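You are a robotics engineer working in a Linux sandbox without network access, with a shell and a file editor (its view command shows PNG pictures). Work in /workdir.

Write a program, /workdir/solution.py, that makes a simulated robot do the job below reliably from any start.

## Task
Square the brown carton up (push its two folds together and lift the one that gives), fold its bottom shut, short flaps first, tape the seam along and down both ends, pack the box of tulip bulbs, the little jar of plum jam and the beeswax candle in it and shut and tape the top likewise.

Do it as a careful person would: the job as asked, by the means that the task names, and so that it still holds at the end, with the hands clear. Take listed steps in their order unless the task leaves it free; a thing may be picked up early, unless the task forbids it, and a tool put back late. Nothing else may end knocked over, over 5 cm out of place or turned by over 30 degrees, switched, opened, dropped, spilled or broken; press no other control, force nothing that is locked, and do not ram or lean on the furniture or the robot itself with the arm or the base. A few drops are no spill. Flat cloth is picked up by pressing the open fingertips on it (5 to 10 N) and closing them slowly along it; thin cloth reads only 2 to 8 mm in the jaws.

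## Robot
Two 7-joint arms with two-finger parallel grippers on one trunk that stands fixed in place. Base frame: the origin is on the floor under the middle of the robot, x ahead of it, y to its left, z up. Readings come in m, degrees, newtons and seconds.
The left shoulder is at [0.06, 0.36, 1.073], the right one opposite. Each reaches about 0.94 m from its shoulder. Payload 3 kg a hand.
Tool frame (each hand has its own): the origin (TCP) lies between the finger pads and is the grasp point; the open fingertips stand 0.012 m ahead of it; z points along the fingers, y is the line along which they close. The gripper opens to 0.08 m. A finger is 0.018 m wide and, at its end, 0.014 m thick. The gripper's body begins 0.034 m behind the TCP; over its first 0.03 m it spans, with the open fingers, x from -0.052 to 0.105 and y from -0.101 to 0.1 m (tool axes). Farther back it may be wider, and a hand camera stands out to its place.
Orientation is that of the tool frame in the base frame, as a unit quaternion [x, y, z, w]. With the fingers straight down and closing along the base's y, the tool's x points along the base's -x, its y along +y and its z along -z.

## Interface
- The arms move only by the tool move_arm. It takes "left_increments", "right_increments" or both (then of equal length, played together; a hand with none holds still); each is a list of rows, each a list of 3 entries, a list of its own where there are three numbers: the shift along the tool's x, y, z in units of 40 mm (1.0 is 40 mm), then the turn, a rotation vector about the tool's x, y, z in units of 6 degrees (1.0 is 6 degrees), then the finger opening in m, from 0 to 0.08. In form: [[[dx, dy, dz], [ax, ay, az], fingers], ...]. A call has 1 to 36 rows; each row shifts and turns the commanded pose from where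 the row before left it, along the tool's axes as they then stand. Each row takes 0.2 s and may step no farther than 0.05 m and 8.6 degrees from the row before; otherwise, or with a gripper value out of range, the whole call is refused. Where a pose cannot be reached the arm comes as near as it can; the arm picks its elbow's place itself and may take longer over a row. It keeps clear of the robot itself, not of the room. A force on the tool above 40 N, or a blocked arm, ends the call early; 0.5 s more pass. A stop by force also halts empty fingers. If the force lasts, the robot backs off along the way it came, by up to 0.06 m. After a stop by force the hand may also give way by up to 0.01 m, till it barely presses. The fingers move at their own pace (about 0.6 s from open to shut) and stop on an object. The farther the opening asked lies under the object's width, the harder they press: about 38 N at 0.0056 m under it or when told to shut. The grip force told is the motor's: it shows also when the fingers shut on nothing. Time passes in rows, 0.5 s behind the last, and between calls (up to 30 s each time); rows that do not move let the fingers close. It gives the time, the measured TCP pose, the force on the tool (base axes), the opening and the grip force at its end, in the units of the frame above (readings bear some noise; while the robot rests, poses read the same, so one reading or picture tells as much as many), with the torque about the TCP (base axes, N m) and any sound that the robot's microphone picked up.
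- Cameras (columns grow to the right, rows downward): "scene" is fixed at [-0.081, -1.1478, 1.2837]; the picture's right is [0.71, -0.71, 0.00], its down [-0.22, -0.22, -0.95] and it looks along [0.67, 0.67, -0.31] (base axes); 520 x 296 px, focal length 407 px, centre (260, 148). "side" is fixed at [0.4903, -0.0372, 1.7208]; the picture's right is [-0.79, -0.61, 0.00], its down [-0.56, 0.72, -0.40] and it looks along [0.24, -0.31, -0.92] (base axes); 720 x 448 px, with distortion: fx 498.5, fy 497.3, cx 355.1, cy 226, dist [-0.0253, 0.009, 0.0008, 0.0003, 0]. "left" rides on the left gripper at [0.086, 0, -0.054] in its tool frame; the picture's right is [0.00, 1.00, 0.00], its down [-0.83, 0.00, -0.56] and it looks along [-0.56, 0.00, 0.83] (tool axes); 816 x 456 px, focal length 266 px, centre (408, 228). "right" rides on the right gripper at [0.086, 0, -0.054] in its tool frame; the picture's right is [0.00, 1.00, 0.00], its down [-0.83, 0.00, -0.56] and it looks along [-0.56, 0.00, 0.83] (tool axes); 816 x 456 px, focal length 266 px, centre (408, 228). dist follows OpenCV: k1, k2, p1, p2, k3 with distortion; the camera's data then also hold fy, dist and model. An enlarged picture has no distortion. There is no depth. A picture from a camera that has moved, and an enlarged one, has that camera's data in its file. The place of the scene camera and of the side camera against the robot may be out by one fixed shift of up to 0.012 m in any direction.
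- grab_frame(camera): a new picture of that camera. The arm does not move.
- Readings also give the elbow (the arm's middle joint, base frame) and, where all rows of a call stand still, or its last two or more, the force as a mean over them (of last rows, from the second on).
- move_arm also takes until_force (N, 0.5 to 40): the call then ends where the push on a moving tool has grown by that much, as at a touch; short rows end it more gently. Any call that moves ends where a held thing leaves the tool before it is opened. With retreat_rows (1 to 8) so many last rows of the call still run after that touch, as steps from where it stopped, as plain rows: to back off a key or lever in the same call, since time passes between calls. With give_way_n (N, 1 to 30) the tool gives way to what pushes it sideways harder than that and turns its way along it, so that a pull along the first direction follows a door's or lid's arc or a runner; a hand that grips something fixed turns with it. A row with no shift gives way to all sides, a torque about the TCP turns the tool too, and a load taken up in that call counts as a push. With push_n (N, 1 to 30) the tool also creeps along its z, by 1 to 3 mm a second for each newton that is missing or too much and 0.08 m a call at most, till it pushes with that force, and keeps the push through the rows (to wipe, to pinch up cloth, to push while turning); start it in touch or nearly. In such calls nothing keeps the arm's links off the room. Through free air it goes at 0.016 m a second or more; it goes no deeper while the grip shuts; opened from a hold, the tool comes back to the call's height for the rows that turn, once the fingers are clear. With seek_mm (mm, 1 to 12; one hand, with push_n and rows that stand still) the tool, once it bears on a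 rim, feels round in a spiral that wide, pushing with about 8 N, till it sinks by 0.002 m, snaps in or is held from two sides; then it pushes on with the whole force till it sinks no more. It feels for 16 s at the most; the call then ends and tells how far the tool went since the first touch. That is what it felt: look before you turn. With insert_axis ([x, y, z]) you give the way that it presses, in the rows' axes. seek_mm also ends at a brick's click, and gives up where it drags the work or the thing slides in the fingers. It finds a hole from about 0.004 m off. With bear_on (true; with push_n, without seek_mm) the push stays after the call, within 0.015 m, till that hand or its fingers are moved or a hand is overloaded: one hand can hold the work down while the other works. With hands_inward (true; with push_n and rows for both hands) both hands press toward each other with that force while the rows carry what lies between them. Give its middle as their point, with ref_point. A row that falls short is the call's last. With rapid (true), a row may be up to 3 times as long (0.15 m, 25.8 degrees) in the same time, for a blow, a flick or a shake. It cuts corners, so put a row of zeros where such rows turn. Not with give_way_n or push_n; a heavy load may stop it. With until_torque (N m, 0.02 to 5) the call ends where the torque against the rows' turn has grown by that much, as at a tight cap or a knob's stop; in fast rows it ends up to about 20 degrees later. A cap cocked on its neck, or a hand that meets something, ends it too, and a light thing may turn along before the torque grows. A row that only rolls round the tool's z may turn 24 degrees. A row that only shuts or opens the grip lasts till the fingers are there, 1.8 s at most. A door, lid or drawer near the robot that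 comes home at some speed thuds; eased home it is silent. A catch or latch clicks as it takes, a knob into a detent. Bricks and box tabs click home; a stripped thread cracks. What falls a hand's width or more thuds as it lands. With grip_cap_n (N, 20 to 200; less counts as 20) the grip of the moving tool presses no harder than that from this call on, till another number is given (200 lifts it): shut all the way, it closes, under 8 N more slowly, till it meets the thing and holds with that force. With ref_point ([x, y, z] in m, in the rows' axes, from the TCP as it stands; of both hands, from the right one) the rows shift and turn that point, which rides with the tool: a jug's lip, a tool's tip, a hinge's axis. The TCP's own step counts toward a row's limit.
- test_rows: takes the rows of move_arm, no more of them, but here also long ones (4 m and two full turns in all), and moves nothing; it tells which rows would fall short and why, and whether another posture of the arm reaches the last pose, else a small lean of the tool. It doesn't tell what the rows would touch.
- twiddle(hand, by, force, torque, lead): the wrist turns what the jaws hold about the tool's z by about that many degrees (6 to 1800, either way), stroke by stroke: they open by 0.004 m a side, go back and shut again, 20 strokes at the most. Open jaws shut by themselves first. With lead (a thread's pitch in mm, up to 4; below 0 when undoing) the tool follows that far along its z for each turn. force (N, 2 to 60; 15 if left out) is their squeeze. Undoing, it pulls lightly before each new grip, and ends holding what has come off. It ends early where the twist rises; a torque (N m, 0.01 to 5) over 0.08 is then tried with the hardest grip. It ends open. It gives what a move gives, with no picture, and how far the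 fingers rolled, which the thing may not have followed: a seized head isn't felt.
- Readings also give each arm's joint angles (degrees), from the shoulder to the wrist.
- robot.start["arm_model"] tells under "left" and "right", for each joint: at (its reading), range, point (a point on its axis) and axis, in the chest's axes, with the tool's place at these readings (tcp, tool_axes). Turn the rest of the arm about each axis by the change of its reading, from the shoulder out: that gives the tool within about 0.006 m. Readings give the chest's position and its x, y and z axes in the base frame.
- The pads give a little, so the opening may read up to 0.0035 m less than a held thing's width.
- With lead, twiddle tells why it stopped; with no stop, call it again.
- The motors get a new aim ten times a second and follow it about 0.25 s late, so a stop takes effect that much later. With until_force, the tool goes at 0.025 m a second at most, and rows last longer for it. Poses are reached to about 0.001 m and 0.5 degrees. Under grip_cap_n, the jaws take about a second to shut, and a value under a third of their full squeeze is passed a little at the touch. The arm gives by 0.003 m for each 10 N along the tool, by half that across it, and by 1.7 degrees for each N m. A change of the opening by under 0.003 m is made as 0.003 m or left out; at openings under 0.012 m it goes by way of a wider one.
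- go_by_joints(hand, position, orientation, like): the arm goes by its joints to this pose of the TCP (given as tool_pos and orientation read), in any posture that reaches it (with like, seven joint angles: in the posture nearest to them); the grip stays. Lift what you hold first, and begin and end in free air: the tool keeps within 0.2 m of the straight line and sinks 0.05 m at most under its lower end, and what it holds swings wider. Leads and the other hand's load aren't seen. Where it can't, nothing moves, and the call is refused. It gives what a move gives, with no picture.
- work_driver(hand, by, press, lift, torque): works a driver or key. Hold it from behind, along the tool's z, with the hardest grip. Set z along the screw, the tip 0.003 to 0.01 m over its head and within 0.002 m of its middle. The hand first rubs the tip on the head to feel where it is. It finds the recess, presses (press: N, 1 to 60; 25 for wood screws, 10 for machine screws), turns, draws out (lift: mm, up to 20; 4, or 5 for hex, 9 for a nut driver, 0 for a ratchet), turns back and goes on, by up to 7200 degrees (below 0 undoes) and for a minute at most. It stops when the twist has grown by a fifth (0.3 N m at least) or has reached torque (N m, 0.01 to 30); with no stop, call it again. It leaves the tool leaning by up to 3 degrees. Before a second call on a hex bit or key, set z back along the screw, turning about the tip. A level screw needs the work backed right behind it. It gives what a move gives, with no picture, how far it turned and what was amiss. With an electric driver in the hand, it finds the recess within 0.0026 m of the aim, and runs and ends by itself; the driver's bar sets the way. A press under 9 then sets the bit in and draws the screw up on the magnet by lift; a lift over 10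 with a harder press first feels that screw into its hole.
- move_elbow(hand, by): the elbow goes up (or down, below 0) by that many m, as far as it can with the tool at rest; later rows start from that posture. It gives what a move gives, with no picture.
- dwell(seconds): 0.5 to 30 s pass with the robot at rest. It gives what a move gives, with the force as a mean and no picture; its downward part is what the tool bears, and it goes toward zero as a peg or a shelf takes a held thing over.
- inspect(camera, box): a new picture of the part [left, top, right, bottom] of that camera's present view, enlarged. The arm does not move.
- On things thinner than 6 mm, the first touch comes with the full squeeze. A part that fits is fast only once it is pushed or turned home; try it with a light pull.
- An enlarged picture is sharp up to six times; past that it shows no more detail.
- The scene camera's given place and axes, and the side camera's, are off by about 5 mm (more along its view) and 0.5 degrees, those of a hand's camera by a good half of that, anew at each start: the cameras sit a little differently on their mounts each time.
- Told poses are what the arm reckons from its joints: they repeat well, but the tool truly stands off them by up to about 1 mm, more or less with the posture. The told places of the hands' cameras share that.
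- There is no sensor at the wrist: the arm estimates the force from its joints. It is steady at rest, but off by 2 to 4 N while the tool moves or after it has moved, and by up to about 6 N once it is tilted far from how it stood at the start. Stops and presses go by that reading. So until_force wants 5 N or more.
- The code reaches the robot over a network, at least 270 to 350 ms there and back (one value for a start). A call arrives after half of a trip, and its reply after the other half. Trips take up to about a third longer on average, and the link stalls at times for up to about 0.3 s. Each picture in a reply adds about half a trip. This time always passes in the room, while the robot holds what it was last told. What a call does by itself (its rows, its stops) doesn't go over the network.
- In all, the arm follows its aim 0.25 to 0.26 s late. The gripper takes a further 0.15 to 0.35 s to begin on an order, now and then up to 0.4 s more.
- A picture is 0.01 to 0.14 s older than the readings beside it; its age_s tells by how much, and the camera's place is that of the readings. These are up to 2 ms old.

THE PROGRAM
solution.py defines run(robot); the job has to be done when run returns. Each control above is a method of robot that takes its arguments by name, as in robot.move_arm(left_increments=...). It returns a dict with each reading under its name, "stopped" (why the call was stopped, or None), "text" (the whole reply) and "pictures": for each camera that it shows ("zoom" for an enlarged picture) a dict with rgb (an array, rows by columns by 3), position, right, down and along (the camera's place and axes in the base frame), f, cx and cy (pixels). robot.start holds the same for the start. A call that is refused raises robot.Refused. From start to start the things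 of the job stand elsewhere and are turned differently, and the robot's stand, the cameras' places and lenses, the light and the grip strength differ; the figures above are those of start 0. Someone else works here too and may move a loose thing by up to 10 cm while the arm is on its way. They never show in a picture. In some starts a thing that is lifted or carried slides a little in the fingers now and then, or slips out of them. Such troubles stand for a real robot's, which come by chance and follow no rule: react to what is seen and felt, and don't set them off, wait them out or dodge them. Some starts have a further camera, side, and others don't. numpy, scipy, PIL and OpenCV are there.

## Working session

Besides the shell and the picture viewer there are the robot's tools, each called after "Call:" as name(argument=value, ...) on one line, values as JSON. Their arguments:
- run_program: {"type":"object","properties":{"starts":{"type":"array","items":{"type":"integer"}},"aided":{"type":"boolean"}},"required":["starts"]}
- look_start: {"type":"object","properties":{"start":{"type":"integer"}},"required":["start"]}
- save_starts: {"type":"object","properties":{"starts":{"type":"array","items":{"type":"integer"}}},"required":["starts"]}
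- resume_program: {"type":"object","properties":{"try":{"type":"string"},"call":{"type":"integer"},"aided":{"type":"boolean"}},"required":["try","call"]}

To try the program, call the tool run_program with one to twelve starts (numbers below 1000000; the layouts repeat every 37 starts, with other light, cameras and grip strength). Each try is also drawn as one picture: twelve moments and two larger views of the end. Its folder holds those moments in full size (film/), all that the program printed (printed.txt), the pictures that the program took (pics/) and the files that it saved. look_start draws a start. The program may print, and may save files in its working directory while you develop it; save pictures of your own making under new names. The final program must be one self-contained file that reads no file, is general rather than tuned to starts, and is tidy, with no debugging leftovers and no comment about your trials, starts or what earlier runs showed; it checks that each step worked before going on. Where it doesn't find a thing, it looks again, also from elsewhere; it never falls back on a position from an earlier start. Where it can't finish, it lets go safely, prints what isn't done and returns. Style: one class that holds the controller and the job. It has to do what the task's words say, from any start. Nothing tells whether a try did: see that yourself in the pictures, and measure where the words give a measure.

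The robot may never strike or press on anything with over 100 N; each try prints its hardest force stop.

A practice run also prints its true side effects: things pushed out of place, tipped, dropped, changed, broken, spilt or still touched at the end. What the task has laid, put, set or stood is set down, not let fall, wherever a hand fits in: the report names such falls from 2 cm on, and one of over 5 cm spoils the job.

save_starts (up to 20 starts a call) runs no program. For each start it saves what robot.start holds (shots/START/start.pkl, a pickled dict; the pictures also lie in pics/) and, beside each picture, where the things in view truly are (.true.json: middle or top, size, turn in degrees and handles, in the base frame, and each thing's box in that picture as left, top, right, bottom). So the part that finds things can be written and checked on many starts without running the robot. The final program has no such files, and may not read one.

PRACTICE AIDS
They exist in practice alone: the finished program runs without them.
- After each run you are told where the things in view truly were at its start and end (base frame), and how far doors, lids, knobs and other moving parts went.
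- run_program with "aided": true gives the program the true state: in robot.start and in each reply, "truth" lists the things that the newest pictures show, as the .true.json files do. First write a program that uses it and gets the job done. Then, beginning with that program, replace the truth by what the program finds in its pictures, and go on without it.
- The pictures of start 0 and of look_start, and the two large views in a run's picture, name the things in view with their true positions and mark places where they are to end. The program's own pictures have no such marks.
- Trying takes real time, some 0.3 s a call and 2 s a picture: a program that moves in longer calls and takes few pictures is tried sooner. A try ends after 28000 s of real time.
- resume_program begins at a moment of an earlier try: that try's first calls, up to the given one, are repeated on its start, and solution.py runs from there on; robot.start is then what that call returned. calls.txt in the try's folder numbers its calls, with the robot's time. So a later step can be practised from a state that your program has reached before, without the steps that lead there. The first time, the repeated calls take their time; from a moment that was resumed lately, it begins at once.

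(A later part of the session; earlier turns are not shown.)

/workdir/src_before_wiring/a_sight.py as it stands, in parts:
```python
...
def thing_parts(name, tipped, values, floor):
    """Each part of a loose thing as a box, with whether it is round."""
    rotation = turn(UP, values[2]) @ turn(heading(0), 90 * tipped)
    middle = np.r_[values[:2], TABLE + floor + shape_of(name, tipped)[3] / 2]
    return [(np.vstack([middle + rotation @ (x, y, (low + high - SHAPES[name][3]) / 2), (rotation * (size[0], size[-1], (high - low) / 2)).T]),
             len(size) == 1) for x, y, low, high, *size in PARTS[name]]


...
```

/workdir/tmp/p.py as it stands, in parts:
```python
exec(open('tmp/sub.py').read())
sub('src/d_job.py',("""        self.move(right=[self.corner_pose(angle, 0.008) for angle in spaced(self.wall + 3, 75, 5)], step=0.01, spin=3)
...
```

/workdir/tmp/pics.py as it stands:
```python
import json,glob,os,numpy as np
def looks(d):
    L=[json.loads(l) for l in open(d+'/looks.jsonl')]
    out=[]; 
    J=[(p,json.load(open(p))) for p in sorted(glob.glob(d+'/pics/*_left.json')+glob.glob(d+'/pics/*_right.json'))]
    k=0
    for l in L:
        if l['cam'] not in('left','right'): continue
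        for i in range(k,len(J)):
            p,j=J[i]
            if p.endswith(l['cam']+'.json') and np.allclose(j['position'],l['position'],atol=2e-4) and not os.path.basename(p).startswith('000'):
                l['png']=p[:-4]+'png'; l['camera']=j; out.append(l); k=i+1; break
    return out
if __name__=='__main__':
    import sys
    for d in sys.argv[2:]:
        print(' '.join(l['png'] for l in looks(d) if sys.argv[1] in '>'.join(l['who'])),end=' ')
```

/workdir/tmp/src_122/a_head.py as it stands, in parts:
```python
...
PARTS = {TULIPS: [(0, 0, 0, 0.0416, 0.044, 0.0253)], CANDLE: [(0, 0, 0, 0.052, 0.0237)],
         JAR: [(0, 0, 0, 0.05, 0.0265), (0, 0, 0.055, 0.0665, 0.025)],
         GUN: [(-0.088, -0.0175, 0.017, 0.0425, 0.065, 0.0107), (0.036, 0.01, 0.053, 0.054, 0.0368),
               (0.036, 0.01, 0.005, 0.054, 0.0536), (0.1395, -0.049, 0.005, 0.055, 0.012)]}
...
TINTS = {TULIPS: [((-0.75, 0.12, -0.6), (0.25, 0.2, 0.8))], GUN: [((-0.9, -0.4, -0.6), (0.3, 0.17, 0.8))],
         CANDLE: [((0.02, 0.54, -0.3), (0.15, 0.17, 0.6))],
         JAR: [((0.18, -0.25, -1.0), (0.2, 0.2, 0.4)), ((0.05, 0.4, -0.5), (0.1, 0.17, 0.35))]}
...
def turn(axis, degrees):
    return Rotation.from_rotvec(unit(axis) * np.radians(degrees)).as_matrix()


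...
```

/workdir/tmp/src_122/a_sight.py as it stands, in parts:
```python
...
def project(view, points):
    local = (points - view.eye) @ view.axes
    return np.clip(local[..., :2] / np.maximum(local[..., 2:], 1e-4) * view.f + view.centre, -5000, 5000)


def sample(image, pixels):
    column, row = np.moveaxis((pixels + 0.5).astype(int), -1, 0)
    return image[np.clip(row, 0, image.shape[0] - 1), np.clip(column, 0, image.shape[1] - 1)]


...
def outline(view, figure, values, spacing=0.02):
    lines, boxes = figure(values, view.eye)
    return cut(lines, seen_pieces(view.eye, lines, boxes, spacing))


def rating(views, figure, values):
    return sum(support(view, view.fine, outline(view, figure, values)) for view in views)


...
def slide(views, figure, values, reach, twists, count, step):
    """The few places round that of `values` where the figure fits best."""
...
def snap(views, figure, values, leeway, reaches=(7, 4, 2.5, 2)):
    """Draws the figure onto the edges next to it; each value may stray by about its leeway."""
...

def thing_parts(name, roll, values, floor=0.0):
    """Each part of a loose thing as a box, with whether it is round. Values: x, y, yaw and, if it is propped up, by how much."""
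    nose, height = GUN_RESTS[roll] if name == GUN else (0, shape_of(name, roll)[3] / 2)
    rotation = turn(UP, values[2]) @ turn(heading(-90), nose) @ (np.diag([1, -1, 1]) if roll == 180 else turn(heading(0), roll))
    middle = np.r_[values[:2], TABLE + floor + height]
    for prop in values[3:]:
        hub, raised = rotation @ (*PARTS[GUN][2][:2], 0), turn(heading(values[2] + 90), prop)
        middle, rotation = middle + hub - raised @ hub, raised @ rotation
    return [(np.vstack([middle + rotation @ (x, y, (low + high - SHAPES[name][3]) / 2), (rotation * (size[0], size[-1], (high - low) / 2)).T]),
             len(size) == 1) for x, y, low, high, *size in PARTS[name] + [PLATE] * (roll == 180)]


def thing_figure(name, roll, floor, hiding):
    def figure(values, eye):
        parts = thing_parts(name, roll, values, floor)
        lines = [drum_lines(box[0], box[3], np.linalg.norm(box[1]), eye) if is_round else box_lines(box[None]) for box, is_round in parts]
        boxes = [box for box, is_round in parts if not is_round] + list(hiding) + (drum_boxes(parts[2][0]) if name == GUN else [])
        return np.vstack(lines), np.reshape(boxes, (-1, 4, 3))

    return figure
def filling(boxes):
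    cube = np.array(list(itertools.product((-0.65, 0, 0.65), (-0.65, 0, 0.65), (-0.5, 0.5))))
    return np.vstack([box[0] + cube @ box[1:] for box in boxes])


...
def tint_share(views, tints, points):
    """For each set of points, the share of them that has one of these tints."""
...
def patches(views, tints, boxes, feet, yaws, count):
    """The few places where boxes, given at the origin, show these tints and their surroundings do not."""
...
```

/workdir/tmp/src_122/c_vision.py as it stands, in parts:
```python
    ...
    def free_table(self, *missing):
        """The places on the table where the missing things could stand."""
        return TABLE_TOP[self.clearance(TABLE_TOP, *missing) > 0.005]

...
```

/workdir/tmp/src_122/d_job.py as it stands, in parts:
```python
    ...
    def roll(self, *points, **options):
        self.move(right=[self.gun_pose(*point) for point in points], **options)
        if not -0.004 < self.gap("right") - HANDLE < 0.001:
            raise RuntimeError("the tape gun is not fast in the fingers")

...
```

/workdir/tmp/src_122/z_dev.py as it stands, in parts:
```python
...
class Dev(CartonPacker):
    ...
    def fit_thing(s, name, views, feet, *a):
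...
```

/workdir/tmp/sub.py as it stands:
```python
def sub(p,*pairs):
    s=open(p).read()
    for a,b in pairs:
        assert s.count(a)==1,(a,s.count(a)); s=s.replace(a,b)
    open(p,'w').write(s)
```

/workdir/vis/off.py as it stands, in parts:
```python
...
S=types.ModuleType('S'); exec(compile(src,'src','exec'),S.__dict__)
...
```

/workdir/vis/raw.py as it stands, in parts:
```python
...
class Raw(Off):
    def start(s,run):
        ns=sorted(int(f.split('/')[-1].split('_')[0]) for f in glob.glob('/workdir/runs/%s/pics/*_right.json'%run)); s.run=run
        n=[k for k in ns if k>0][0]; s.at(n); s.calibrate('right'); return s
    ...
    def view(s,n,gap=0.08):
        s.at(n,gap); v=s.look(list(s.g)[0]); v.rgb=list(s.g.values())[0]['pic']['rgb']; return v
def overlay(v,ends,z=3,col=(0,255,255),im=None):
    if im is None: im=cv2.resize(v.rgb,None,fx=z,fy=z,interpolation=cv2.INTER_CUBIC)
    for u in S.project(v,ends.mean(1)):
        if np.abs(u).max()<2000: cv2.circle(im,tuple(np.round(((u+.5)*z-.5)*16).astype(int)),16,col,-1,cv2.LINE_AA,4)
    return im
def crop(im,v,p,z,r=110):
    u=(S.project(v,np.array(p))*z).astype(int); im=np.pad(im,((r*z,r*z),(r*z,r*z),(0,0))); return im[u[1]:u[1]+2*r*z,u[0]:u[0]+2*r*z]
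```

```bash
cd /workdir && sed -n 44,76p src/a_head.py; cat > vis/t_down.py <<'E'
from raw import *
r=Raw().start('122_start159'); r.prop=0; r.middle=np.array([0.636,-0.138,0.77]); r.yaw=162; r.rim=S.RIM_UPRIGHT
out=[]
for ns in ((401,402),(405,406),(439,440),(443,444),(449,),(457,458),(465,),(491,492),(494,495),(502,)):
    V=[r.view(n) for n in ns]; t=time.time(); fit=r.fit_thing(S.GUN,V,r.free_table(S.GUN))
    print(ns,'%.0fs'%(time.time()-t),[(np.round(f[1],3).tolist(),round(f[2],2),round(f[3],2)) for f in sorted(r.fits,reverse=True)[:3]],flush=True)
    if ns[0]>=491:
        fig=S.thing_figure(S.GUN,180,0,()); val=S.snap(V,fig,S.slide(V,fig,np.array([0.734,-0.337,-120]),0.01,range(-6,7,3),1,0.003)[0],np.array([0.003,0.003,3]))
        f,l=S.rating(V,fig,val); print('  at truth',val.round(3).tolist(),round(f/(l+60),2),S.tint_share(V,S.TINTS[S.GUN],S.filling([b for b,_ in S.thing_parts(S.GUN,180,val)[:2]])))
        out.append(crop(overlay(V[-1],S.outline(V[-1],fig,val,0.01)),V[-1],[0.734,-0.337,0.8],3,130 if 1 else 0))
Image.fromarray(np.hstack(out)).resize((1560,520)).save('/workdir/tmp/v.png')
E
cd vis && python3 t_down.py
```

```text
SHAPES = {TULIPS: (0.045, 0.026, 0.0, 0.042), JAR: (0.027, 0.027, 0.027, 0.068),
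          CANDLE: (0.024, 0.024, 0.024, 0.054), GUN: (0.154, 0.063, 0.02, 0.058)}
PERIODS = {TULIPS: 180, JAR: 360, CANDLE: 180, GUN: 360}    # lying, each looks alike after this turn
# Their parts as seen: x, y, lowest and highest z, then the radius, or the half length and the half width.
PARTS = {TULIPS: [(0, 0, 0, 0.0416, 0.044, 0.0253)], CANDLE: [(0, 0, 0, 0.052, 0.0237)],
         JAR: [(0, 0, 0, 0.05, 0.0265), (0, 0, 0.055, 0.0665, 0.025)],
         GUN: [(-0.088, -0.0175, 0.017, 0.0425, 0.065, 0.0107), (0.036, 0.01, 0.053, 0.054, 0.0368),
               (0.036, 0.01, 0.005, 0.054, 0.0536), (0.1395, -0.049, 0.005, 0.055, 0.012)]}
PLATE = (0.0125, -0.009, 0.057, 0.058, 0.0525, 0.03)    # face down, the gun looks mirrored, with this on top
# Colours against the table's, as logarithms of red over green, green over blue and brightness, each with its spread.
TINTS = {TULIPS: [((-0.75, 0.12, -0.6), (0.25, 0.2, 0.8))], GUN: [((-0.9, -0.4, -0.6), (0.3, 0.17, 0.8))],
         CANDLE: [((0.02, 0.54, -0.3), (0.15, 0.17, 0.6))],
         JAR: [((0.18, -0.25, -1.0), (0.2, 0.2, 0.4)), ((0.05, 0.4, -0.5), (0.1, 0.17, 0.35))]}
CARD_TINT = [((0.0, -0.11, -0.3), (0.07, 0.09, 0.12))]
# The hand is longer than the carton, so it goes in diagonally and tilted. For each good: its
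# place along a and n, the hand's heading from a, its roll and pitch, and how deep it grips.
PACKING = {TULIPS: (0.049, 0.005, -61, 17, 22, 0.016), JAR: (-0.056, 0.031, 66, 17, 15, 0.020),
           CANDLE: (-0.044, -0.030, -67, -17, 14, 0.016)}

# How the gun can lie: for each roll about its length, the rise of its nose and the height of its middle.
GUN_RESTS = {0: (0, 0.029), 90: (6.4, 0.0455), 180: (4, 0.027), 270: (21.5, 0.0497)}
# On its edge, its handle may be propped up on something: the roll and about how far that turns it round its hub.
GUN_PROPS = list(itertools.product((90, 270), (20, 40, 60)))
# On its plate it takes less room than its whole shape: the middle and the shape of its handle and of its head.
GUN_BLOCKS = [((-0.088, -0.0175, 0), (0.066, 0.013, 0.0, 0.044)), ((0.057, 0, 0), (0.097, 0.063, 0.02, 0.058))]
HANDLE = 0.024                                  # the width of the gun's handle
GUN_GRIP = np.array([-0.030, -0.017, 0.03])     # on the handle next to the roll, from the middle of the gun's foot
GUN_END = np.array([-0.138, 0.0175, 0.021])     # on the handle's end when it lies face down
GUN_LENGTH = 0.29                               # from there to the nose
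ROLLER = np.array([-0.171, -0.033, 0.0])        # the roller's axle from that grip; x runs to the handle's end
ROLLER_RADIUS, TAPE = 0.012, 0.048              # the tape's width
TAIL = 0.052                                    # the tape goes this far down the ends
CUTTING_LEAN = 38                               # at this lean the blade meets the tape on the near end
(401, 402) 15s [([180.0, 0.898, -0.192, 258.182], np.float64(0.33), np.float32(0.11))]
(405, 406) 46s []
(439, 440) 50s []
(443, 444) 36s []
(449,) 9s [([180.0, 0.897, -0.189, 256.872], np.float64(0.28), np.float32(0.12))]
(457, 458) 38s []
(465,) 8s [([180.0, 0.73, -0.335, 249.492], np.float64(0.31), np.float32(0.13))]
(491, 492) 38s []
  at truth [0.73, -0.34, -121.602] 0.33 0.11717847
(494, 495) 43s []
  at truth [0.732, -0.34, -120.897] 0.32 0.106837325
(502,) 24s []
  at truth [0.732, -0.339, -118.737] 0.28 0.08195677
```

View /workdir/tmp/v.png

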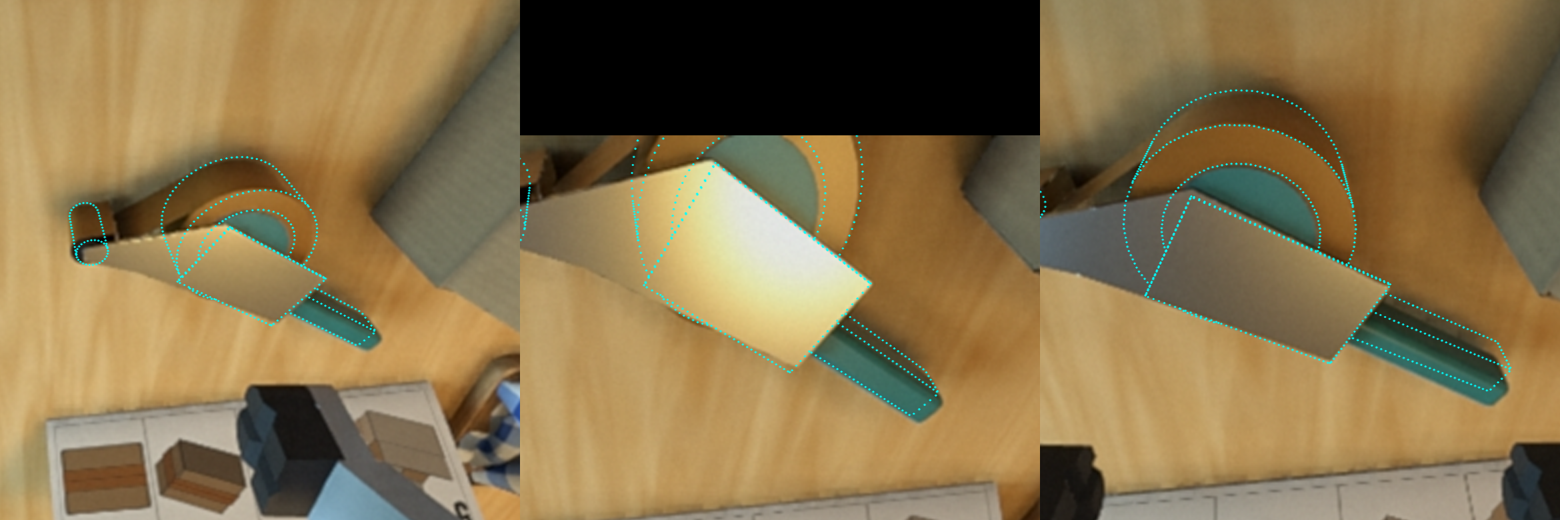

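```bash
cd /workdir && for d in $(grep -l drag_gun runs/*/log.txt); do echo $d; grep -E "^SEE tape gun|drag_gun" $d | sed 's/ >> .*//;s/ cpu.*//;s/STOP.*/STOP/' | awk '/drag_gun/{if(!f)print prev; f=1; last=$0; next} {if(f){print "   " last; print; f=0}; prev=$0}' | cut -c1-130; done 2>/dev/null | head -70; cat tmp/y_probe_drop.py | head -50; cat tmp/y_once.py
```

```text
runs/088_start23/log.txt
SEE tape gun (813 -189) -84.9 tip180 e0.42 t0.10 ERR(1.6 -0.7) 0.1 tilt176 z27
   #144 t421 drag_gun>reach_for |R p(803 -225 900) F(1 3 1) g14.9
SEE tape gun (813 -189) -85.1 tip180 e0.38 t0.18 ERR(1.9 -0.5) -0.1 tilt176 z27
SEE tape gun (813 -189) -85.1 tip180 e0.38 t0.18 ERR(1.9 -0.5) -0.1 tilt176 z27
   #148 t435 recover_gun>drag_gun |R p(762 -389 841) F(3 1 6) g15.1
SEE tape gun (723 -351) 339.9 tip180 e0.46 t0.36 ERR(1.2 -0.1) 0.9 tilt176 z27
SEE tape gun (708 -254) -26.1 tip180 e0.28 t0.28 ERR(1.7 -2.1) -1.1 tilt176 z27
   #214 t666 drag_gun>reach_for |R p(733 -281 900) F(-0 1 1) g14.6
SEE tape gun (707 -253) -25.4 tip180 e0.34 t0.32 ERR(1.3 -0.9) -0.4 tilt176 z27
SEE tape gun (707 -253) -25.4 tip180 e0.34 t0.32 ERR(1.3 -0.9) -0.4 tilt176 z27
   #218 t678 recover_gun>drag_gun |R p(766 -380 841) F(-2 3 10) g14.9
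SEE tape gun (720 -362) 5.3 tip180 e0.49 t0.26 ERR(1.1 0.2) 1.3 tilt176 z27
runs/100_start105/log.txt
SEE tape gun (789 -245) 208.1 tip270 e0.48 t0.72 ERR(0.6 -0.4) -0.9 tilt90 z49
   #432 t1192 drag_gun>reach_for |R p(751 -268 950) F(-1 -2 1) g14.8
SEE tape gun (789 -246) 208.1 tip270 e0.24 t0.13 ERR(0.6 -1.3) -0.9 tilt90 z49
SEE tape gun (789 -246) 208.1 tip270 e0.24 t0.13 ERR(0.6 -1.3) -0.9 tilt90 z49
   #436 t1206 recover_gun>drag_gun |R p(692 -371 886) F(-1 2 3) g14.8
SEE tape gun (798 -255) 204.5 tip270 e0.47 t0.12 ERR(-2.9 1.8) 0.5 tilt90 z49
SEE tape gun (799 -257) 203.8 tip270 e0.45 t0.48 ERR(-1.6 -0.2) -0.2 tilt90 z49
   #448 t1251 drag_gun>reach_for |R p(764 -274 950) F(0 0 1) g15.1
SEE tape gun (800 -258) 203.5 tip270 e0.45 t0.38 ERR(-1.3 -1.1) -0.5 tilt90 z49
SEE tape gun (800 -258) 203.5 tip270 e0.45 t0.38 ERR(-1.3 -1.1) -0.5 tilt90 z49
   #452 t1265 recover_gun>drag_gun |R p(693 -369 885) F(0 3 2) g15.1
SEE tape gun (802 -253) 204.6 tip270 e0.46 t0.11 ERR(-2.5 0.8) 0.6 tilt90 z49
SEE tape gun (803 -255) 204.1 tip270 e0.48 t0.48 ERR(-0.8 -1.5) 0.1 tilt90 z49
   #464 t1310 drag_gun>reach_for |R p(768 -269 949) F(-3 2 2) g14.6
SEE tape gun (803 -256) 204.5 tip270 e0.43 t0.57 ERR(-0.6 -1.6) 0.5 tilt90 z49
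SEE tape gun (803 -256) 204.5 tip270 e0.43 t0.57 ERR(-0.6 -1.6) 0.5 tilt90 z49
   #468 t1325 recover_gun>drag_gun |R p(694 -370 886) F(-0 2 1) g14.6
SEE tape gun NONE BAD true [0.81, -0.27, 0.819] y-157.0 t90
runs/112_start138/log.txt
SEE tape gun (796 -723) -4.9 tip90 e0.50 t0.43 ERR(2.3 0.2) 0.1 tilt90 z46
   #435 t1174 recover_gun>drag_gun |R p(807 -628 897) F(2 -0 4) g14.7
SEE tape gun (783 -648) 20.9 tip90 e0.41 t0.28 ERR(1.1 2.4) -0.1 tilt90 z46
runs/116_start147/log.txt
SEE tape gun prop56 (939 -271) 166.4 tip270 e0.51 t0.14 ERR(13.0 -1.2) -0.6 tilt90 z81 BAD
   #158 t503 recover_gun>drag_gun |R p(692 -370 887) F(2 0 0) g15.5
SEE tape gun NONE BAD true [0.895, -0.259, 0.857] y169.0 t90
SEE tape gun prop70 (915 -259) 170.1 tip270 e0.49 t0.15 ERR(19.7 0.4) 1.1 tilt90 z87 BAD
   #177 t620 recover_gun>drag_gun |R p(693 -370 886) F(1 1 1) g15.1
SEE tape gun NONE BAD true [0.891, -0.251, 0.857] y176.0 t90
SEE tape gun prop65 (911 -250) 175.7 tip270 e0.50 t0.19 ERR(19.8 0.7) -0.3 tilt90 z87 BAD
   #196 t736 recover_gun>drag_gun |R p(692 -371 890) F(2 -0 2) g15.3
SEE tape gun prop68 (741 -373) 180.2 tip270 e0.38 t0.37 ERR(17.4 1.3) 1.2 tilt90 z87 BAD
SEE tape gun prop70 (743 -373) 180.0 tip270 e0.46 t0.32 ERR(18.9 1.1) 1.0 tilt90 z87 BAD
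   #210 t809 drag_gun>feel_down |R p(705 -375 905) F(2 1 1) g14.4 STOP
SEE tape gun NONE BAD true [0.808, -0.374, 0.821] y180.0 t90
runs/118_start147/log.txt
SEE tape gun prop53 (937 -271) 167.0 tip270 e0.51 t0.16 ERR(11.0 -0.6) 0.0 tilt90 z81 BAD
   #158 t502 recover_gun>drag_gun |R p(693 -370 886) F(2 -0 0) g15.5
SEE tape gun (798 -313) 60.6 tip180 e0.29 t0.17 ERR(-4.1 2.5) 0.6 tilt176 z27

    _steps = steps

    def steps(self):
        seed = int(abs(self.robot.start["pictures"]["scene"]["position"][0]) * 1e6) % 100000
        rng = np.random.default_rng(seed + SEED)

        def make(k):
            done = []
            def step():
                if done:
                    return self.return_gun()
                done.append(1)
                self.travel(*map(self.rest_pose, HANDS))
                self.pick(GUN)
                back = k % 2
                way = self.gun_way(CUTTING_LEAN if back else 0) + [self.gun_pose(0.05, 0.05, 38) if back else self.gun_pose(-0.14, 0.04, -25)]
                u = rng.uniform(*RANGE)
                self.travel(right=way[1:], pace=0.6)
                def at(u):
                    u = min(max(u, 0), 2.999); i = int(u); f = u - i
                    return way[i][0] + (way[i + 1][0] - way[i][0]) * f, Slerp([0, 1], Rotation.from_matrix([way[i][1], way[i + 1][1]]))(f).as_matrix(), 0.0
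                if back:
                    self.hover(right=way[2:], step=0.03)
                    pre = [way[i] for i in (2, 1) if i > u] + [at(u)]
                else:
                    pre = [way[i] for i in (2,) if i < u] + [at(u)]
                self.held = None
                self.move(right=pre + [(*at(u + (-0.25 if back else 0.25))[:2], 0.06)], step=0.025, spin=6, settle=3)
                t = self.T[TN[GUN]]
                self.out("DROP", "back" if back else "out", "%.2f" % u)
                raise RuntimeError("staged drop")
            return step
        return self._steps()[:7] + [("drop %d" % k, make(k)) for k in range(4)]
SEED, RANGE = 0, (1.3, 2.6)

    def attempt(self, name, step):
        for again in range(2):
            try:
                if again:
                    self.let_go()
                    self.view_carton()
                    self.survey()
                step()
                return True
            except (RuntimeError, self.robot.Refused) as trouble:
                print(f"Trying to {name}: {trouble}")
                if "take hold" in str(trouble) or "find" in str(trouble): break
        return False
```

```bash
cd /workdir && cat > vis/t_plate.py <<'E'
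from raw import *
r=Raw().start('122_start159')
ims=[]
for n,z in ((502,0.058),(492,0.058)):
    v=r.view(n); yaw=-120; mid=np.array([0.734,-0.337,0.77+z]); R=S.turn(S.UP,yaw)@np.diag([1,-1,1])
    xs=np.arange(-0.17,0.17,0.00025); ys=np.arange(-0.08,0.08,0.00025)
    P=mid+np.stack(np.meshgrid(xs,ys)+[np.zeros((len(ys),len(xs)))] if isinstance(np.meshgrid(xs,ys),list) else list(np.meshgrid(xs,ys))+[np.zeros((len(ys),len(xs)))],-1)@R.T
    im=cv2.remap(v.rgb,S.project(v,P).astype(np.float32),None,cv2.INTER_CUBIC)
    for x in np.arange(-0.16,0.17,0.02): c=int(round((x+0.17)/0.00025)); cv2.line(im,(c,0),(c,640),(255,255,255),1); cv2.putText(im,'%d'%round(x*1000),(c+2,12),0,0.45,(0,0,0))
    for y in np.arange(-0.06,0.07,0.02): c=int(round((y+0.08)/0.00025)); cv2.line(im,(0,c),(1360,c),(255,255,255),1); cv2.putText(im,'%d'%round(y*1000),(2,c-2),0,0.45,(0,0,0))
    ims.append(im)
Image.fromarray(np.vstack(ims)).save('/workdir/tmp/v.png')
E
cd vis && python3 t_plate.py
```

```text
(no output)
```

View /workdir/tmp/v.png

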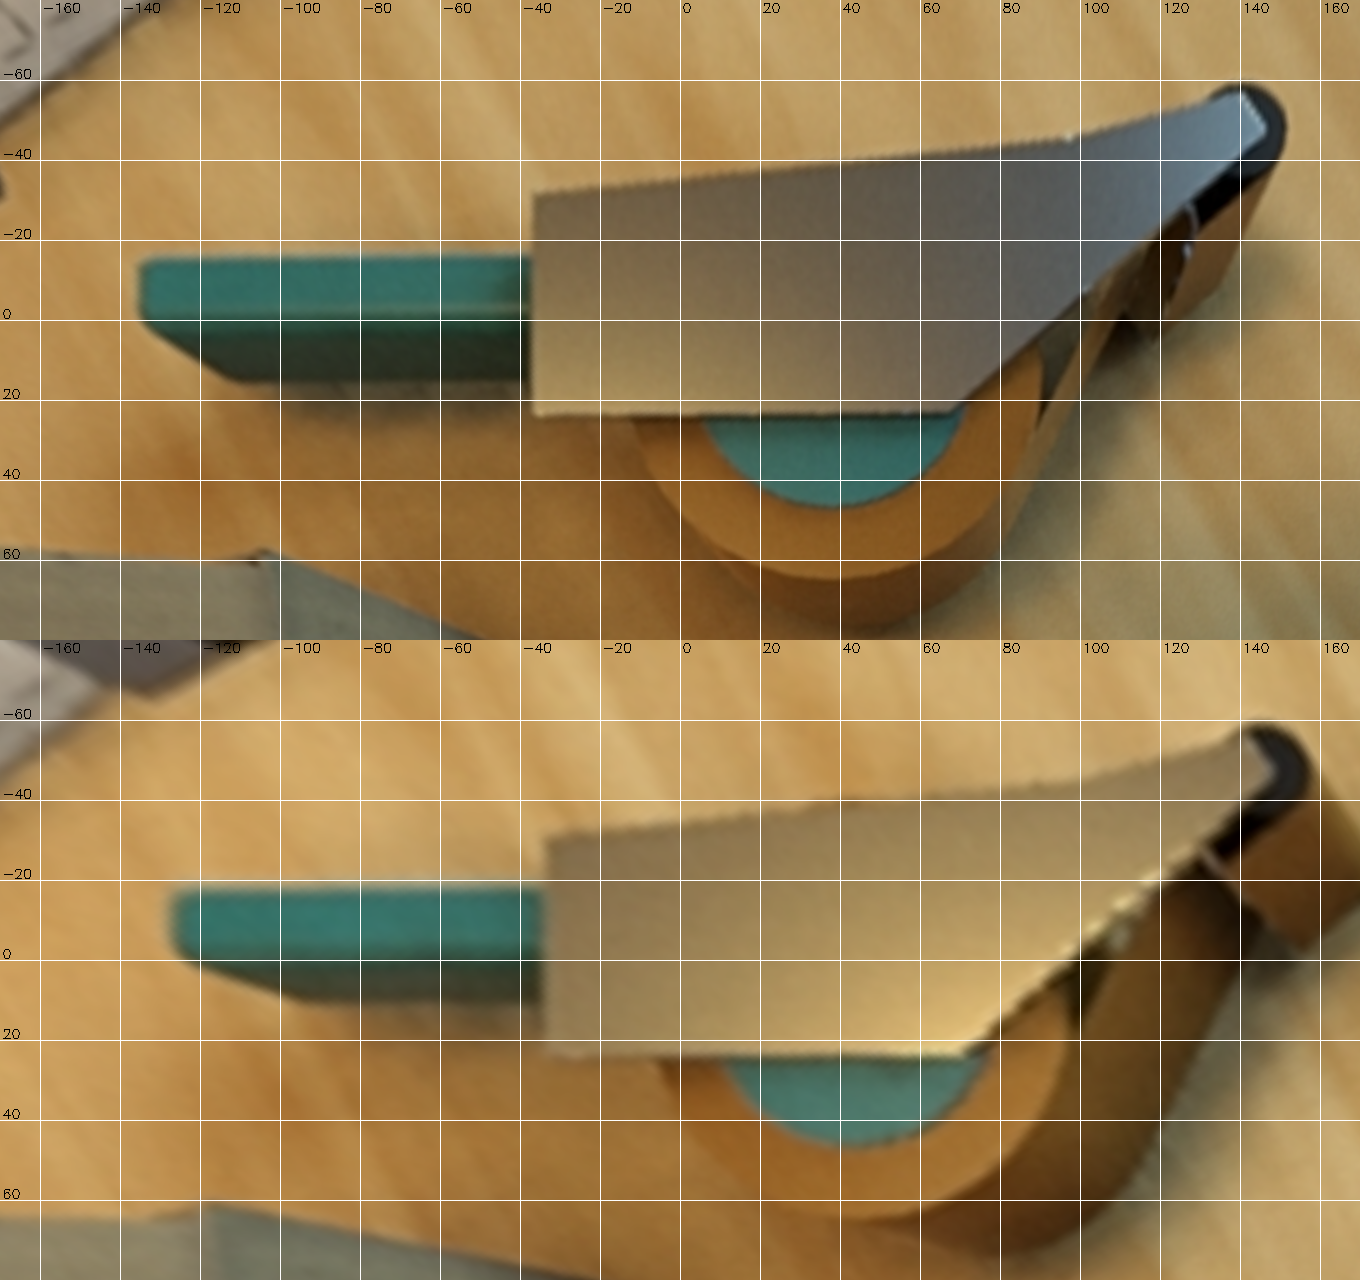

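```bash
cd /workdir && cat > tmp/e.py <<'E'
exec(open('tmp/sub.py').read())
sub('src/a_head.py',
("""PLATE = (0.0125, -0.009, 0.057, 0.058, 0.0525, 0.03)    # face down, the gun looks mirrored, with this on top
""","""# Face down, the gun looks mirrored, with its plate on top: the plate's corners from the gun's middle.
PLATE = np.array([(x, y, 0.029) for x, y in ((-0.038, -0.032), (0.097, -0.046), (0.139, -0.057), (0.146, -0.047), (0.068, 0.023), (-0.038, 0.023))])
"""),
("180: (4, 0.027)","180: (2, 0.028)"))
sub('src/a_sight.py',
('''def thing_parts(name, roll, values, floor=0.0):
    """Each part of a loose thing as a box, with whether it is round. Values: x, y, yaw and, if it is propped up, by how much."""
''','''def thing_frame(name, roll, values, floor):
    """The middle and the axes of a loose thing. Values: x, y, yaw and, if it is propped up, by how much."""
'''),
('''        middle, rotation = middle + hub - raised @ hub, raised @ rotation
''','''        middle, rotation = middle + hub - raised @ hub, raised @ rotation
    return middle, rotation


def thing_parts(name, roll, values, floor=0.0):
    """Each part of a loose thing as a box, with whether it is round."""
    middle, rotation = thing_frame(name, roll, values, floor)
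'''),
("in PARTS[name] + [PLATE] * (roll == 180)]","in PARTS[name]]"),
('''        return np.vstack(lines), np.reshape(boxes, (-1, 4, 3))
''','''        if roll == 180:
            middle, rotation = thing_frame(name, roll, values, floor)
            corners, half = middle + PLATE @ rotation.T, rotation[:, 2] * 0.0005
            lines.append(np.stack([corners, np.roll(corners, 1, axis=0)], axis=1))
            boxes += [[(p + r) / 2 - half, (p - q) / 2, (r - q) / 2, half] for p, q, r in corners[[(0, 5, 4), (1, 3, 4)], :]]
        return np.vstack(lines), np.reshape(boxes, (-1, 4, 3))
'''))
E
python3 tmp/e.py; cd vis; python3 t_down.py; cd ..; grep -n "tip180" runs/*/log.txt | cut -d: -f1 | uniq -c; sed -n 1,30p vis/g_thing.py
```

```text
(401, 402) 41s []
(405, 406) 51s []
(439, 440) 20s [([180.0, 0.897, -0.184, 264.077], np.float64(0.36), np.float32(0.18))]
(443, 444) 17s [([180.0, 0.898, -0.188, 261.067], np.float64(0.4), np.float32(0.12))]
(449,) 11s [([180.0, 0.898, -0.186, 260.798], np.float64(0.32), np.float32(0.15))]
(457, 458) 16s [([180.0, 0.729, -0.334, 250.367], np.float64(0.45), np.float32(0.13))]
(465,) 10s [([180.0, 0.73, -0.334, 250.705], np.float64(0.51), np.float32(0.13))]
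(491, 492) 44s []
  at truth [0.732, -0.339, -121.172] 0.46 0.15522182
(494, 495) 44s []
  at truth [0.734, -0.339, -120.616] 0.5 0.14921898
(502,) 26s []
  at truth [0.734, -0.338, -120.903] 0.52 0.14643773
     16 runs/088_start23/log.txt
      2 runs/118_start147/log.txt
from off import *
from scipy.optimize import least_squares
D=dataset(); M=pickle.load(open('mounts.pkl','rb')); UP=S.UP
def fig(name,g,foot,yaw,eye):
    a,n=S.axes(yaw); at=lambda x,y,z0,z1:(foot+a*x+n*y+UP*(z0+z1)/2,UP*(z1-z0)/2)
    def box(x0,x1,y,w,z0,z1): m,h=at((x0+x1)/2,y,z0,z1); return [m,a*(x1-x0)/2,n*w,h]
    if name==S.TULIPS: B=np.array([box(-g[0],g[0],0,g[1],0,g[2])]); return S.box_lines(B),B
    far=np.zeros((0,4,3))
    if name==S.CANDLE: return S.drum_lines(*at(0,0,0,g[1]),g[0],eye),far
    if name==S.JAR: return np.vstack([S.drum_lines(*at(0,0,g[2],g[1]),g[0],eye),S.drum_lines(*at(0,0,0,g[4]),g[3],eye)[28:]]),far
    B=np.array([box(*g[:6])])
    return np.vstack([S.box_lines(B),S.drum_lines(*at(g[6],g[7],g[8],g[9]),g[10],eye),S.drum_lines(*at(g[6],g[7],g[8],g[9]),g[11],eye)[:28],S.drum_lines(*at(g[12],g[13],g[14],g[15]),g[16],eye)]),B
G={S.TULIPS:[.045,.026,.042],S.CANDLE:[.024,.054],S.JAR:[.026,.068,.057,.027,.05],S.GUN:[-.153,-.022,-.017,.012,.014,.044,.035,.010,.004,.054,.053,.037,.143,-.05,.003,.055,.012]}
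def which(e):
    p=e['pose'][0]; return min(e['things'],key=lambda k:np.linalg.norm(e['things'][k][0][:2]-p[:2]))
if __name__=='__main__':
  ims=[]
  for name,g in G.items():
    V=[]
    for run in('078_start5','078_start10','078_start11','077_start9','076_start0'):
        for gr in D[run]:
            e=gr[0]
            if e['who'][0]=='find_thing' and TN[name] in e['truth'] and e['truth'][TN[name]]['tilt']==0 and np.linalg.norm(e['truth'][TN[name]]['centre'][:2]-e['pose'][0][:2])<0.16:
                o=Off(); o.use(gr); o.mount={h:M[run,h] for h in S.HANDS}; t=e['truth'][TN[name]]; V.append((e,o.look('right'),np.r_[t['centre'][:2],0.77],t['yaw']))
    g=np.array(g); g0=g.copy(); V=V[::max(1,len(V)//16)]
    for R in(8,6,4,3,2):
        marks=[]
        for e,v,f,y in V:
            L,B=fig(name,g,f,y,v.eye); pc=S.seen_pieces(v.eye,L,B); marks.append((v,f,y,pc,*S.nearest_edges(v,S.project(v,S.cut(L,pc)),R)))
        res=lambda g:np.concatenate([(g-g0)/.003]+[w*((S.project(v,S.cut(fig(name,g,f,y,v.eye)[0],pc).mean(1))-t)*nr).sum(1) for v,f,y,pc,nr,t,w in marks])
```

View /workdir/tmp/v.png

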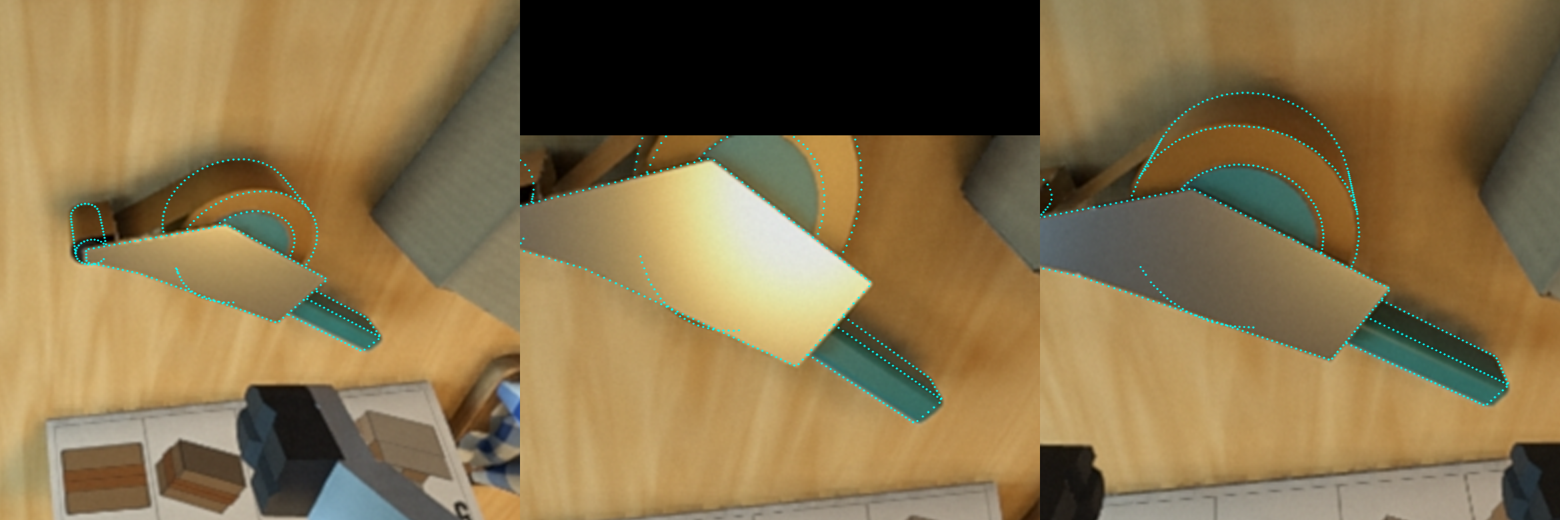

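```bash
cd /workdir && sed -i 's/corners\[\[(0, 5, 4), (1, 3, 4)\], :\]/corners[[(5, 0, 1), (1, 3, 4)], :]/' src/a_sight.py && cat > vis/t_x.py <<'E'
from raw import *
np.set_printoptions(precision=2)
r=Raw().start('122_start159'); r.prop=0; r.middle=np.array([0.636,-0.138,0.77]); r.yaw=162; r.rim=S.RIM_UPRIGHT
val=np.array([0.733,-0.339,-120.5]); parts=S.thing_parts(S.GUN,180,val)
for n in (491,492,495,502):
    v=r.view(n)
    for k in (0,1):
        c=S.sample(v.tints,S.project(v,S.filling([parts[k][0]])))
        print(n,k,[tuple(np.round(x,2).tolist()) for x in c[[1,3,5,7,9,11,14,16]]])
    boxes=[b for b,_ in S.thing_parts(S.GUN,180,np.zeros(3))[:2]]; feet=r.free_table(S.GUN)
    print('  both',np.round(S.patches([v],S.TINTS[S.GUN],boxes,feet,range(0,360,12),4),2).tolist())
    print('  handle',np.round(S.patches([v],S.TINTS[S.GUN],boxes[:1],feet,range(0,360,12),3),2).tolist())
E
cd vis; python3 t_x.py
```

```text
491 0 [(-0.5799999833106995, -0.17000000178813934, -0.6299999952316284), (-0.5799999833106995, -0.12999999523162842, -0.9800000190734863), (-0.5199999809265137, -0.15000000596046448, -1.1200000047683716), (-0.07000000029802322, -0.09000000357627869, -0.20999999344348907), (-0.07000000029802322, -0.09000000357627869, -0.20999999344348907), (-0.07999999821186066, -0.07999999821186066, -0.2199999988079071), (-0.3700000047683716, -0.11999999731779099, -1.3200000524520874), (-0.3499999940395355, -0.14000000059604645, -1.3200000524520874)]
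491 1 [(-0.3199999928474426, -0.4000000059604645, -0.15000000596046448), (-0.3199999928474426, -0.4000000059604645, -0.10000000149011612), (-0.5899999737739563, -0.25999999046325684, -0.6499999761581421), (-0.3400000035762787, -0.41999998688697815, 0.05000000074505806), (-0.3499999940395355, -0.4300000071525574, 0.10000000149011612), (-0.7300000190734863, -0.3400000035762787, -0.4399999976158142), (-0.3499999940395355, -0.38999998569488525, 0.3100000023841858), (-0.4399999976158142, -0.3400000035762787, -0.3199999928474426)]
  both [[0.94, -0.31, 336.0], [0.92, -0.35, 312.0], [0.78, -0.29, 60.0], [0.83, -0.31, 36.0]]
  handle [[0.76, -0.29, 72.0], [0.94, -0.33, 324.0], [0.66, -0.43, 240.0]]
492 0 [(-0.7599999904632568, -0.3100000023841858, -0.4699999988079071), (-0.7300000190734863, -0.28999999165534973, -0.47999998927116394), (-0.4099999964237213, -0.20000000298023224, -0.7300000190734863), (-0.7400000095367432, -0.3100000023841858, -0.49000000953674316), (-0.6899999976158142, -0.2800000011920929, -0.49000000953674316), (-0.4000000059604645, -0.18000000715255737, -0.8199999928474426), (0.0, -0.019999999552965164, -0.23999999463558197), (0.0, -0.009999999776482582, -0.2199999988079071)]
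492 1 [(0.0, -0.0, -0.20999999344348907), (0.0, 0.009999999776482582, -0.10999999940395355), (-0.12999999523162842, -0.12999999523162842, -0.4099999964237213), (0.0, 0.009999999776482582, -0.15000000596046448), (0.009999999776482582, 0.029999999329447746, -0.029999999329447746), (-0.5299999713897705, -0.2800000011920929, -0.3799999952316284), (0.009999999776482582, 0.03999999910593033, 0.05000000074505806), (-0.4399999976158142, -0.27000001072883606, -0.36000001430511475)]
  both [[0.95, -0.27, 348.0], [0.95, -0.25, 0.0], [0.93, -0.31, 336.0], [0.93, -0.29, 0.0]]
  handle [[0.79, -0.19, 156.0], [0.94, -0.29, 336.0], [0.95, -0.25, 0.0]]
495 0 [(-0.6700000166893005, -0.2800000011920929, -0.46000000834465027), (-0.6499999761581421, -0.2800000011920929, -0.44999998807907104), (-0.5, -0.18000000715255737, -0.7699999809265137), (-0.5799999833106995, -0.25999999046325684, -0.4099999964237213), (-0.5600000023841858, -0.25999999046325684, -0.4099999964237213), (-0.5199999809265137, -0.1599999964237213, -0.8299999833106995), (-0.09000000357627869, -0.019999999552965164, 0.25999999046325684), (-0.11999999731779099, -0.05000000074505806, 0.30000001192092896)]
495 1 [(-0.12999999523162842, -0.05999999865889549, 0.3100000023841858), (-0.1599999964237213, -0.3400000035762787, 0.41999998688697815), (-0.03999999910593033, 0.009999999776482582, -0.1899999976158142), (-0.10999999940395355, -0.019999999552965164, 0.2800000011920929), (-0.1599999964237213, -0.33000001311302185, 0.4099999964237213), (-0.28999999165534973, -0.17000000178813934, -0.23000000417232513), (-0.15000000596046448, -0.10999999940395355, 0.33000001311302185), (-0.3400000035762787, -0.23000000417232513, -0.25999999046325684)]
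  both [[0.75, -0.32, 240.0], [0.87, -0.18, 60.0], [0.68, -0.26, 192.0], [0.87, -0.14, 72.0]]
  handle [[0.75, -0.32, 240.0], [0.87, -0.18, 60.0], [0.87, -0.14, 72.0]]
502 0 [(-0.7599999904632568, -0.28999999165534973, -0.47999998927116394), (-0.6200000047683716, -0.23000000417232513, -0.5699999928474426), (-0.49000000953674316, -0.1599999964237213, -0.9100000262260437), (-0.75, -0.2800000011920929, -0.4699999988079071), (-0.5400000214576721, -0.20999999344348907, -0.46000000834465027), (-0.4699999988079071, -0.11999999731779099, -0.9800000190734863), (0.0, -0.0, -0.20000000298023224), (-0.0, 0.009999999776482582, -0.1599999964237213)]
502 1 [(-0.019999999552965164, -0.10000000149011612, -0.3400000035762787), (-0.009999999776482582, -0.019999999552965164, -0.20000000298023224), (-0.3400000035762787, -0.20999999344348907, -0.4399999976158142), (-0.03999999910593033, -0.15000000596046448, -0.38999998569488525), (-0.019999999552965164, -0.09000000357627869, -0.2800000011920929), (-0.6399999856948853, -0.28999999165534973, -0.46000000834465027), (-0.05000000074505806, -0.1899999976158142, -0.3499999940395355), (-0.5199999809265137, -0.2800000011920929, -0.5099999904632568)]
  both [[0.88, -0.18, 60.0], [0.95, -0.16, 36.0], [0.85, -0.2, 72.0], [0.77, -0.28, 60.0]]
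  handle [[0.95, -0.16, 36.0], [0.76, -0.32, 240.0], [0.88, -0.18, 60.0]]
```

```bash
cd /workdir && cat vis/data.py | head -40; ls runs/*/looks.jsonl | cut -d/ -f2 | sed 's/.*_start//' | sort -n | uniq | tr '\n' ' '; ls shots | tr '\n' ' '; nproc
```

```text
import sys,os,glob,pickle,json,numpy as np,cv2
sys.path.insert(0,'/workdir/tmp'); sys.path.insert(0,'/workdir')
from pics import looks
def wrap(d,p=360): return (d+p/2)%p-p/2
def hd(y): return np.array([np.cos(np.radians(y)),np.sin(np.radians(y)),0])
TN={"box of tulip bulbs":"box of tulip bulbs","jar of plum jam":"little jar of plum jam","beeswax candle":"beeswax candle","tape gun":"teal tape gun"}
def picture(e):
    c=e['camera']; p={k:np.array(c[k]) if isinstance(c[k],list) else c[k] for k in('position','right','down','along','f','cx','cy')}
    p['rgb']=cv2.imread(e['png'])[...,::-1].copy(); return p
def true_carton(T,rim,yaw0):
    """x,y,yaw,wall,flaps"""
    try:
        if rim is None:
            c=T["brown carton inside"]; y=c["yaw"]
            F=T["brown carton front bottom flap"]; ax=F["axis"]; y2=y+wrap(np.degrees(np.arctan2(ax[1],ax[0]))-y,180); y=(y+y2)/2
            m=np.array([*T["brown carton"]["centre"][:2],0.77])+0.07*hd(y)
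            w=(T.get("brown carton left wall") or T["brown carton right wall"])["now"]
            return np.array([m[0],m[1],y,w])
        e="top" if rim<0.12 else "bottom"
        F=[T["brown carton %s %s flap"%(k,e)] for k in("left","right","front","back")]
        P=np.array([t["pivot"] for t in F]); m=P.mean(0); d=P[1]-P[0]
        y=yaw0+wrap(np.degrees(np.arctan2(d[1],d[0]))-yaw0,180); d=P[3]-P[2]; w=(np.degrees(np.arctan2(d[1],d[0]))-y)%180
        fl={}
        for t,p in zip(F,P):
            d=p-m; fl[int(round((np.degrees(np.arctan2(d[1],d[0]))-y)/90)%4)*90]=t["now"]
        return np.array([m[0],m[1],y,w]+[fl[k] for k in(0,90,180,270)])
    except KeyError: return None
def groups(run):
    """looks taken together"""
    L=looks(run); G=[]; T={}
    for e in L:
        if G and G[-1][-1]['n']==e['n']-1 and G[-1][-1]['who']==e['who']: G[-1].append(e)
        else: G.append([e])
    for g in G:
        t={}
        for e in g: t.update(e['truth'])
        T=dict(T); T.update(t)
        for e in g: e['T']=T; e['Tnow']=t; e['run']=run
    return G
def runs(pat='07[3-8]*'): return sorted(d for d in glob.glob('/workdir/runs/'+pat) if os.path.exists(d+'/looks.jsonl'))
0 1 2 3 4 5 6 7 8 9 10 11 12 13 14 15 16 17 18 19 20 22 23 24 25 26 27 28 29 30 31 32 33 34 35 36 46 47 48 57 58 59 100 101 102 103 104 105 112 121 122 125 135 138 147 0 1 10 102 104 11 12 125 13 138 14 147 15 16 17 18 19 2 20 21 22 23 24 25 26 27 28 29 3 30 31 32 33 34 35 36 4 5 6 7 8 9 2
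```

```bash
cd /workdir/vis && cat > t_teal.py <<'E'
from raw import *
seen=set(); rows=[]
for d in sorted(glob.glob('/workdir/runs/*/looks.jsonl'),reverse=True):
    run=d.split('/')[3]; st=run.split('start')[1]
    if st in seen: continue
    try:
        L=[json.loads(l) for _,l in zip(range(8),open(d))]
        t=[e['truth']['teal tape gun'] for e in L if 'teal tape gun' in e['truth']][0]
        if t['tilt']>3 or L[0]['n']>6: continue
        r=Raw(); r.run=run
        ns=sorted(int(f.split('/')[-1].split('_')[0]) for f in glob.glob('/workdir/runs/%s/pics/*_right.json'%run)); n=[k for k in ns if k>0][0]
        v=r.view(n)
    except Exception as ex: continue
    seen.add(st); foot=np.r_[t['centre'][:2],0.77]; R=S.turn(S.UP,t['yaw'])
    h=S.project(v,foot+np.array([(x,-0.0175,0.0425) for x in(-0.13,-0.11,-0.09,-0.07,-0.05)])@R.T); u=S.project(v,foot+np.array([(0.036+x,0.01+y,0.054) for x,y in((.02,0),(-.02,0),(0,.02),(0,-.02))])@R.T)
    if S.sample(v.free,h).min()==0: continue
    rows.append(np.r_[int(st),np.median(S.sample(v.tints,h),0),np.median(S.sample(v.tints,u),0)])
rows=np.array(rows); np.set_printoptions(precision=2); o=np.argsort(rows[:,1]); print(len(rows)); print(rows[o][::2]); print(rows.mean(0),rows.std(0))
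E
python3 t_teal.py
```

```text
53
[[101.    -1.01  -0.44  -0.42  -1.    -0.43  -0.46]
 [ 27.    -0.97  -0.43  -0.43  -1.01  -0.43  -0.44]
 [ 20.    -0.96  -0.48  -0.36  -1.02  -0.45  -0.46]
 [ 31.    -0.95  -0.48  -0.4   -1.02  -0.45  -0.5 ]
 [ 25.    -0.95  -0.48  -0.39  -1.01  -0.44  -0.46]
 [ 35.    -0.95  -0.46  -0.41  -1.01  -0.44  -0.48]
 [ 16.    -0.94  -0.42  -0.41  -1.    -0.42  -0.47]
 [  9.    -0.93  -0.48  -0.33  -1.03  -0.46  -0.42]
 [122.    -0.93  -0.45  -0.41  -1.02  -0.43  -0.49]
 [ 48.    -0.92  -0.46  -0.41  -1.01  -0.43  -0.57]
 [  3.    -0.91  -0.48  -0.35  -1.02  -0.46  -0.44]
 [ 11.    -0.91  -0.44  -0.4   -1.02  -0.43  -0.5 ]
 [ 12.    -0.91  -0.45  -0.45  -0.97  -0.43  -0.54]
 [ 33.    -0.9   -0.47  -0.32  -1.01  -0.45  -0.49]
 [ 58.    -0.89  -0.45  -0.35  -1.01  -0.43  -0.48]
 [ 30.    -0.89  -0.48  -0.32  -1.03  -0.45  -0.49]
 [105.    -0.88  -0.48  -0.34  -1.03  -0.44  -0.49]
 [ 29.    -0.88  -0.45  -0.4   -1.02  -0.44  -0.48]
 [103.    -0.87  -0.43  -0.4   -1.    -0.44  -0.48]
 [ 34.    -0.86  -0.47  -0.27  -1.04  -0.47  -0.44]
 [112.    -0.83  -0.37  -0.5   -1.02  -0.43  -0.49]
 [  6.    -0.83  -0.5   -0.22  -1.01  -0.46  -0.44]
 [100.    -0.81  -0.43  -0.36  -1.01  -0.43  -0.46]
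 [ 22.    -0.76  -0.37  -0.43  -1.02  -0.42  -0.53]
 [ 15.    -0.75  -0.43  -0.38  -1.01  -0.46  -0.51]
 [135.    -0.72  -0.36  -0.39  -1.01  -0.42  -0.47]
 [ 28.    -0.59  -0.29  -0.46  -0.99  -0.42  -0.48]]
[43.96 -0.88 -0.45 -0.38 -1.01 -0.44 -0.48] [41.34  0.08  0.04  0.05  0.02  0.01  0.03]
```

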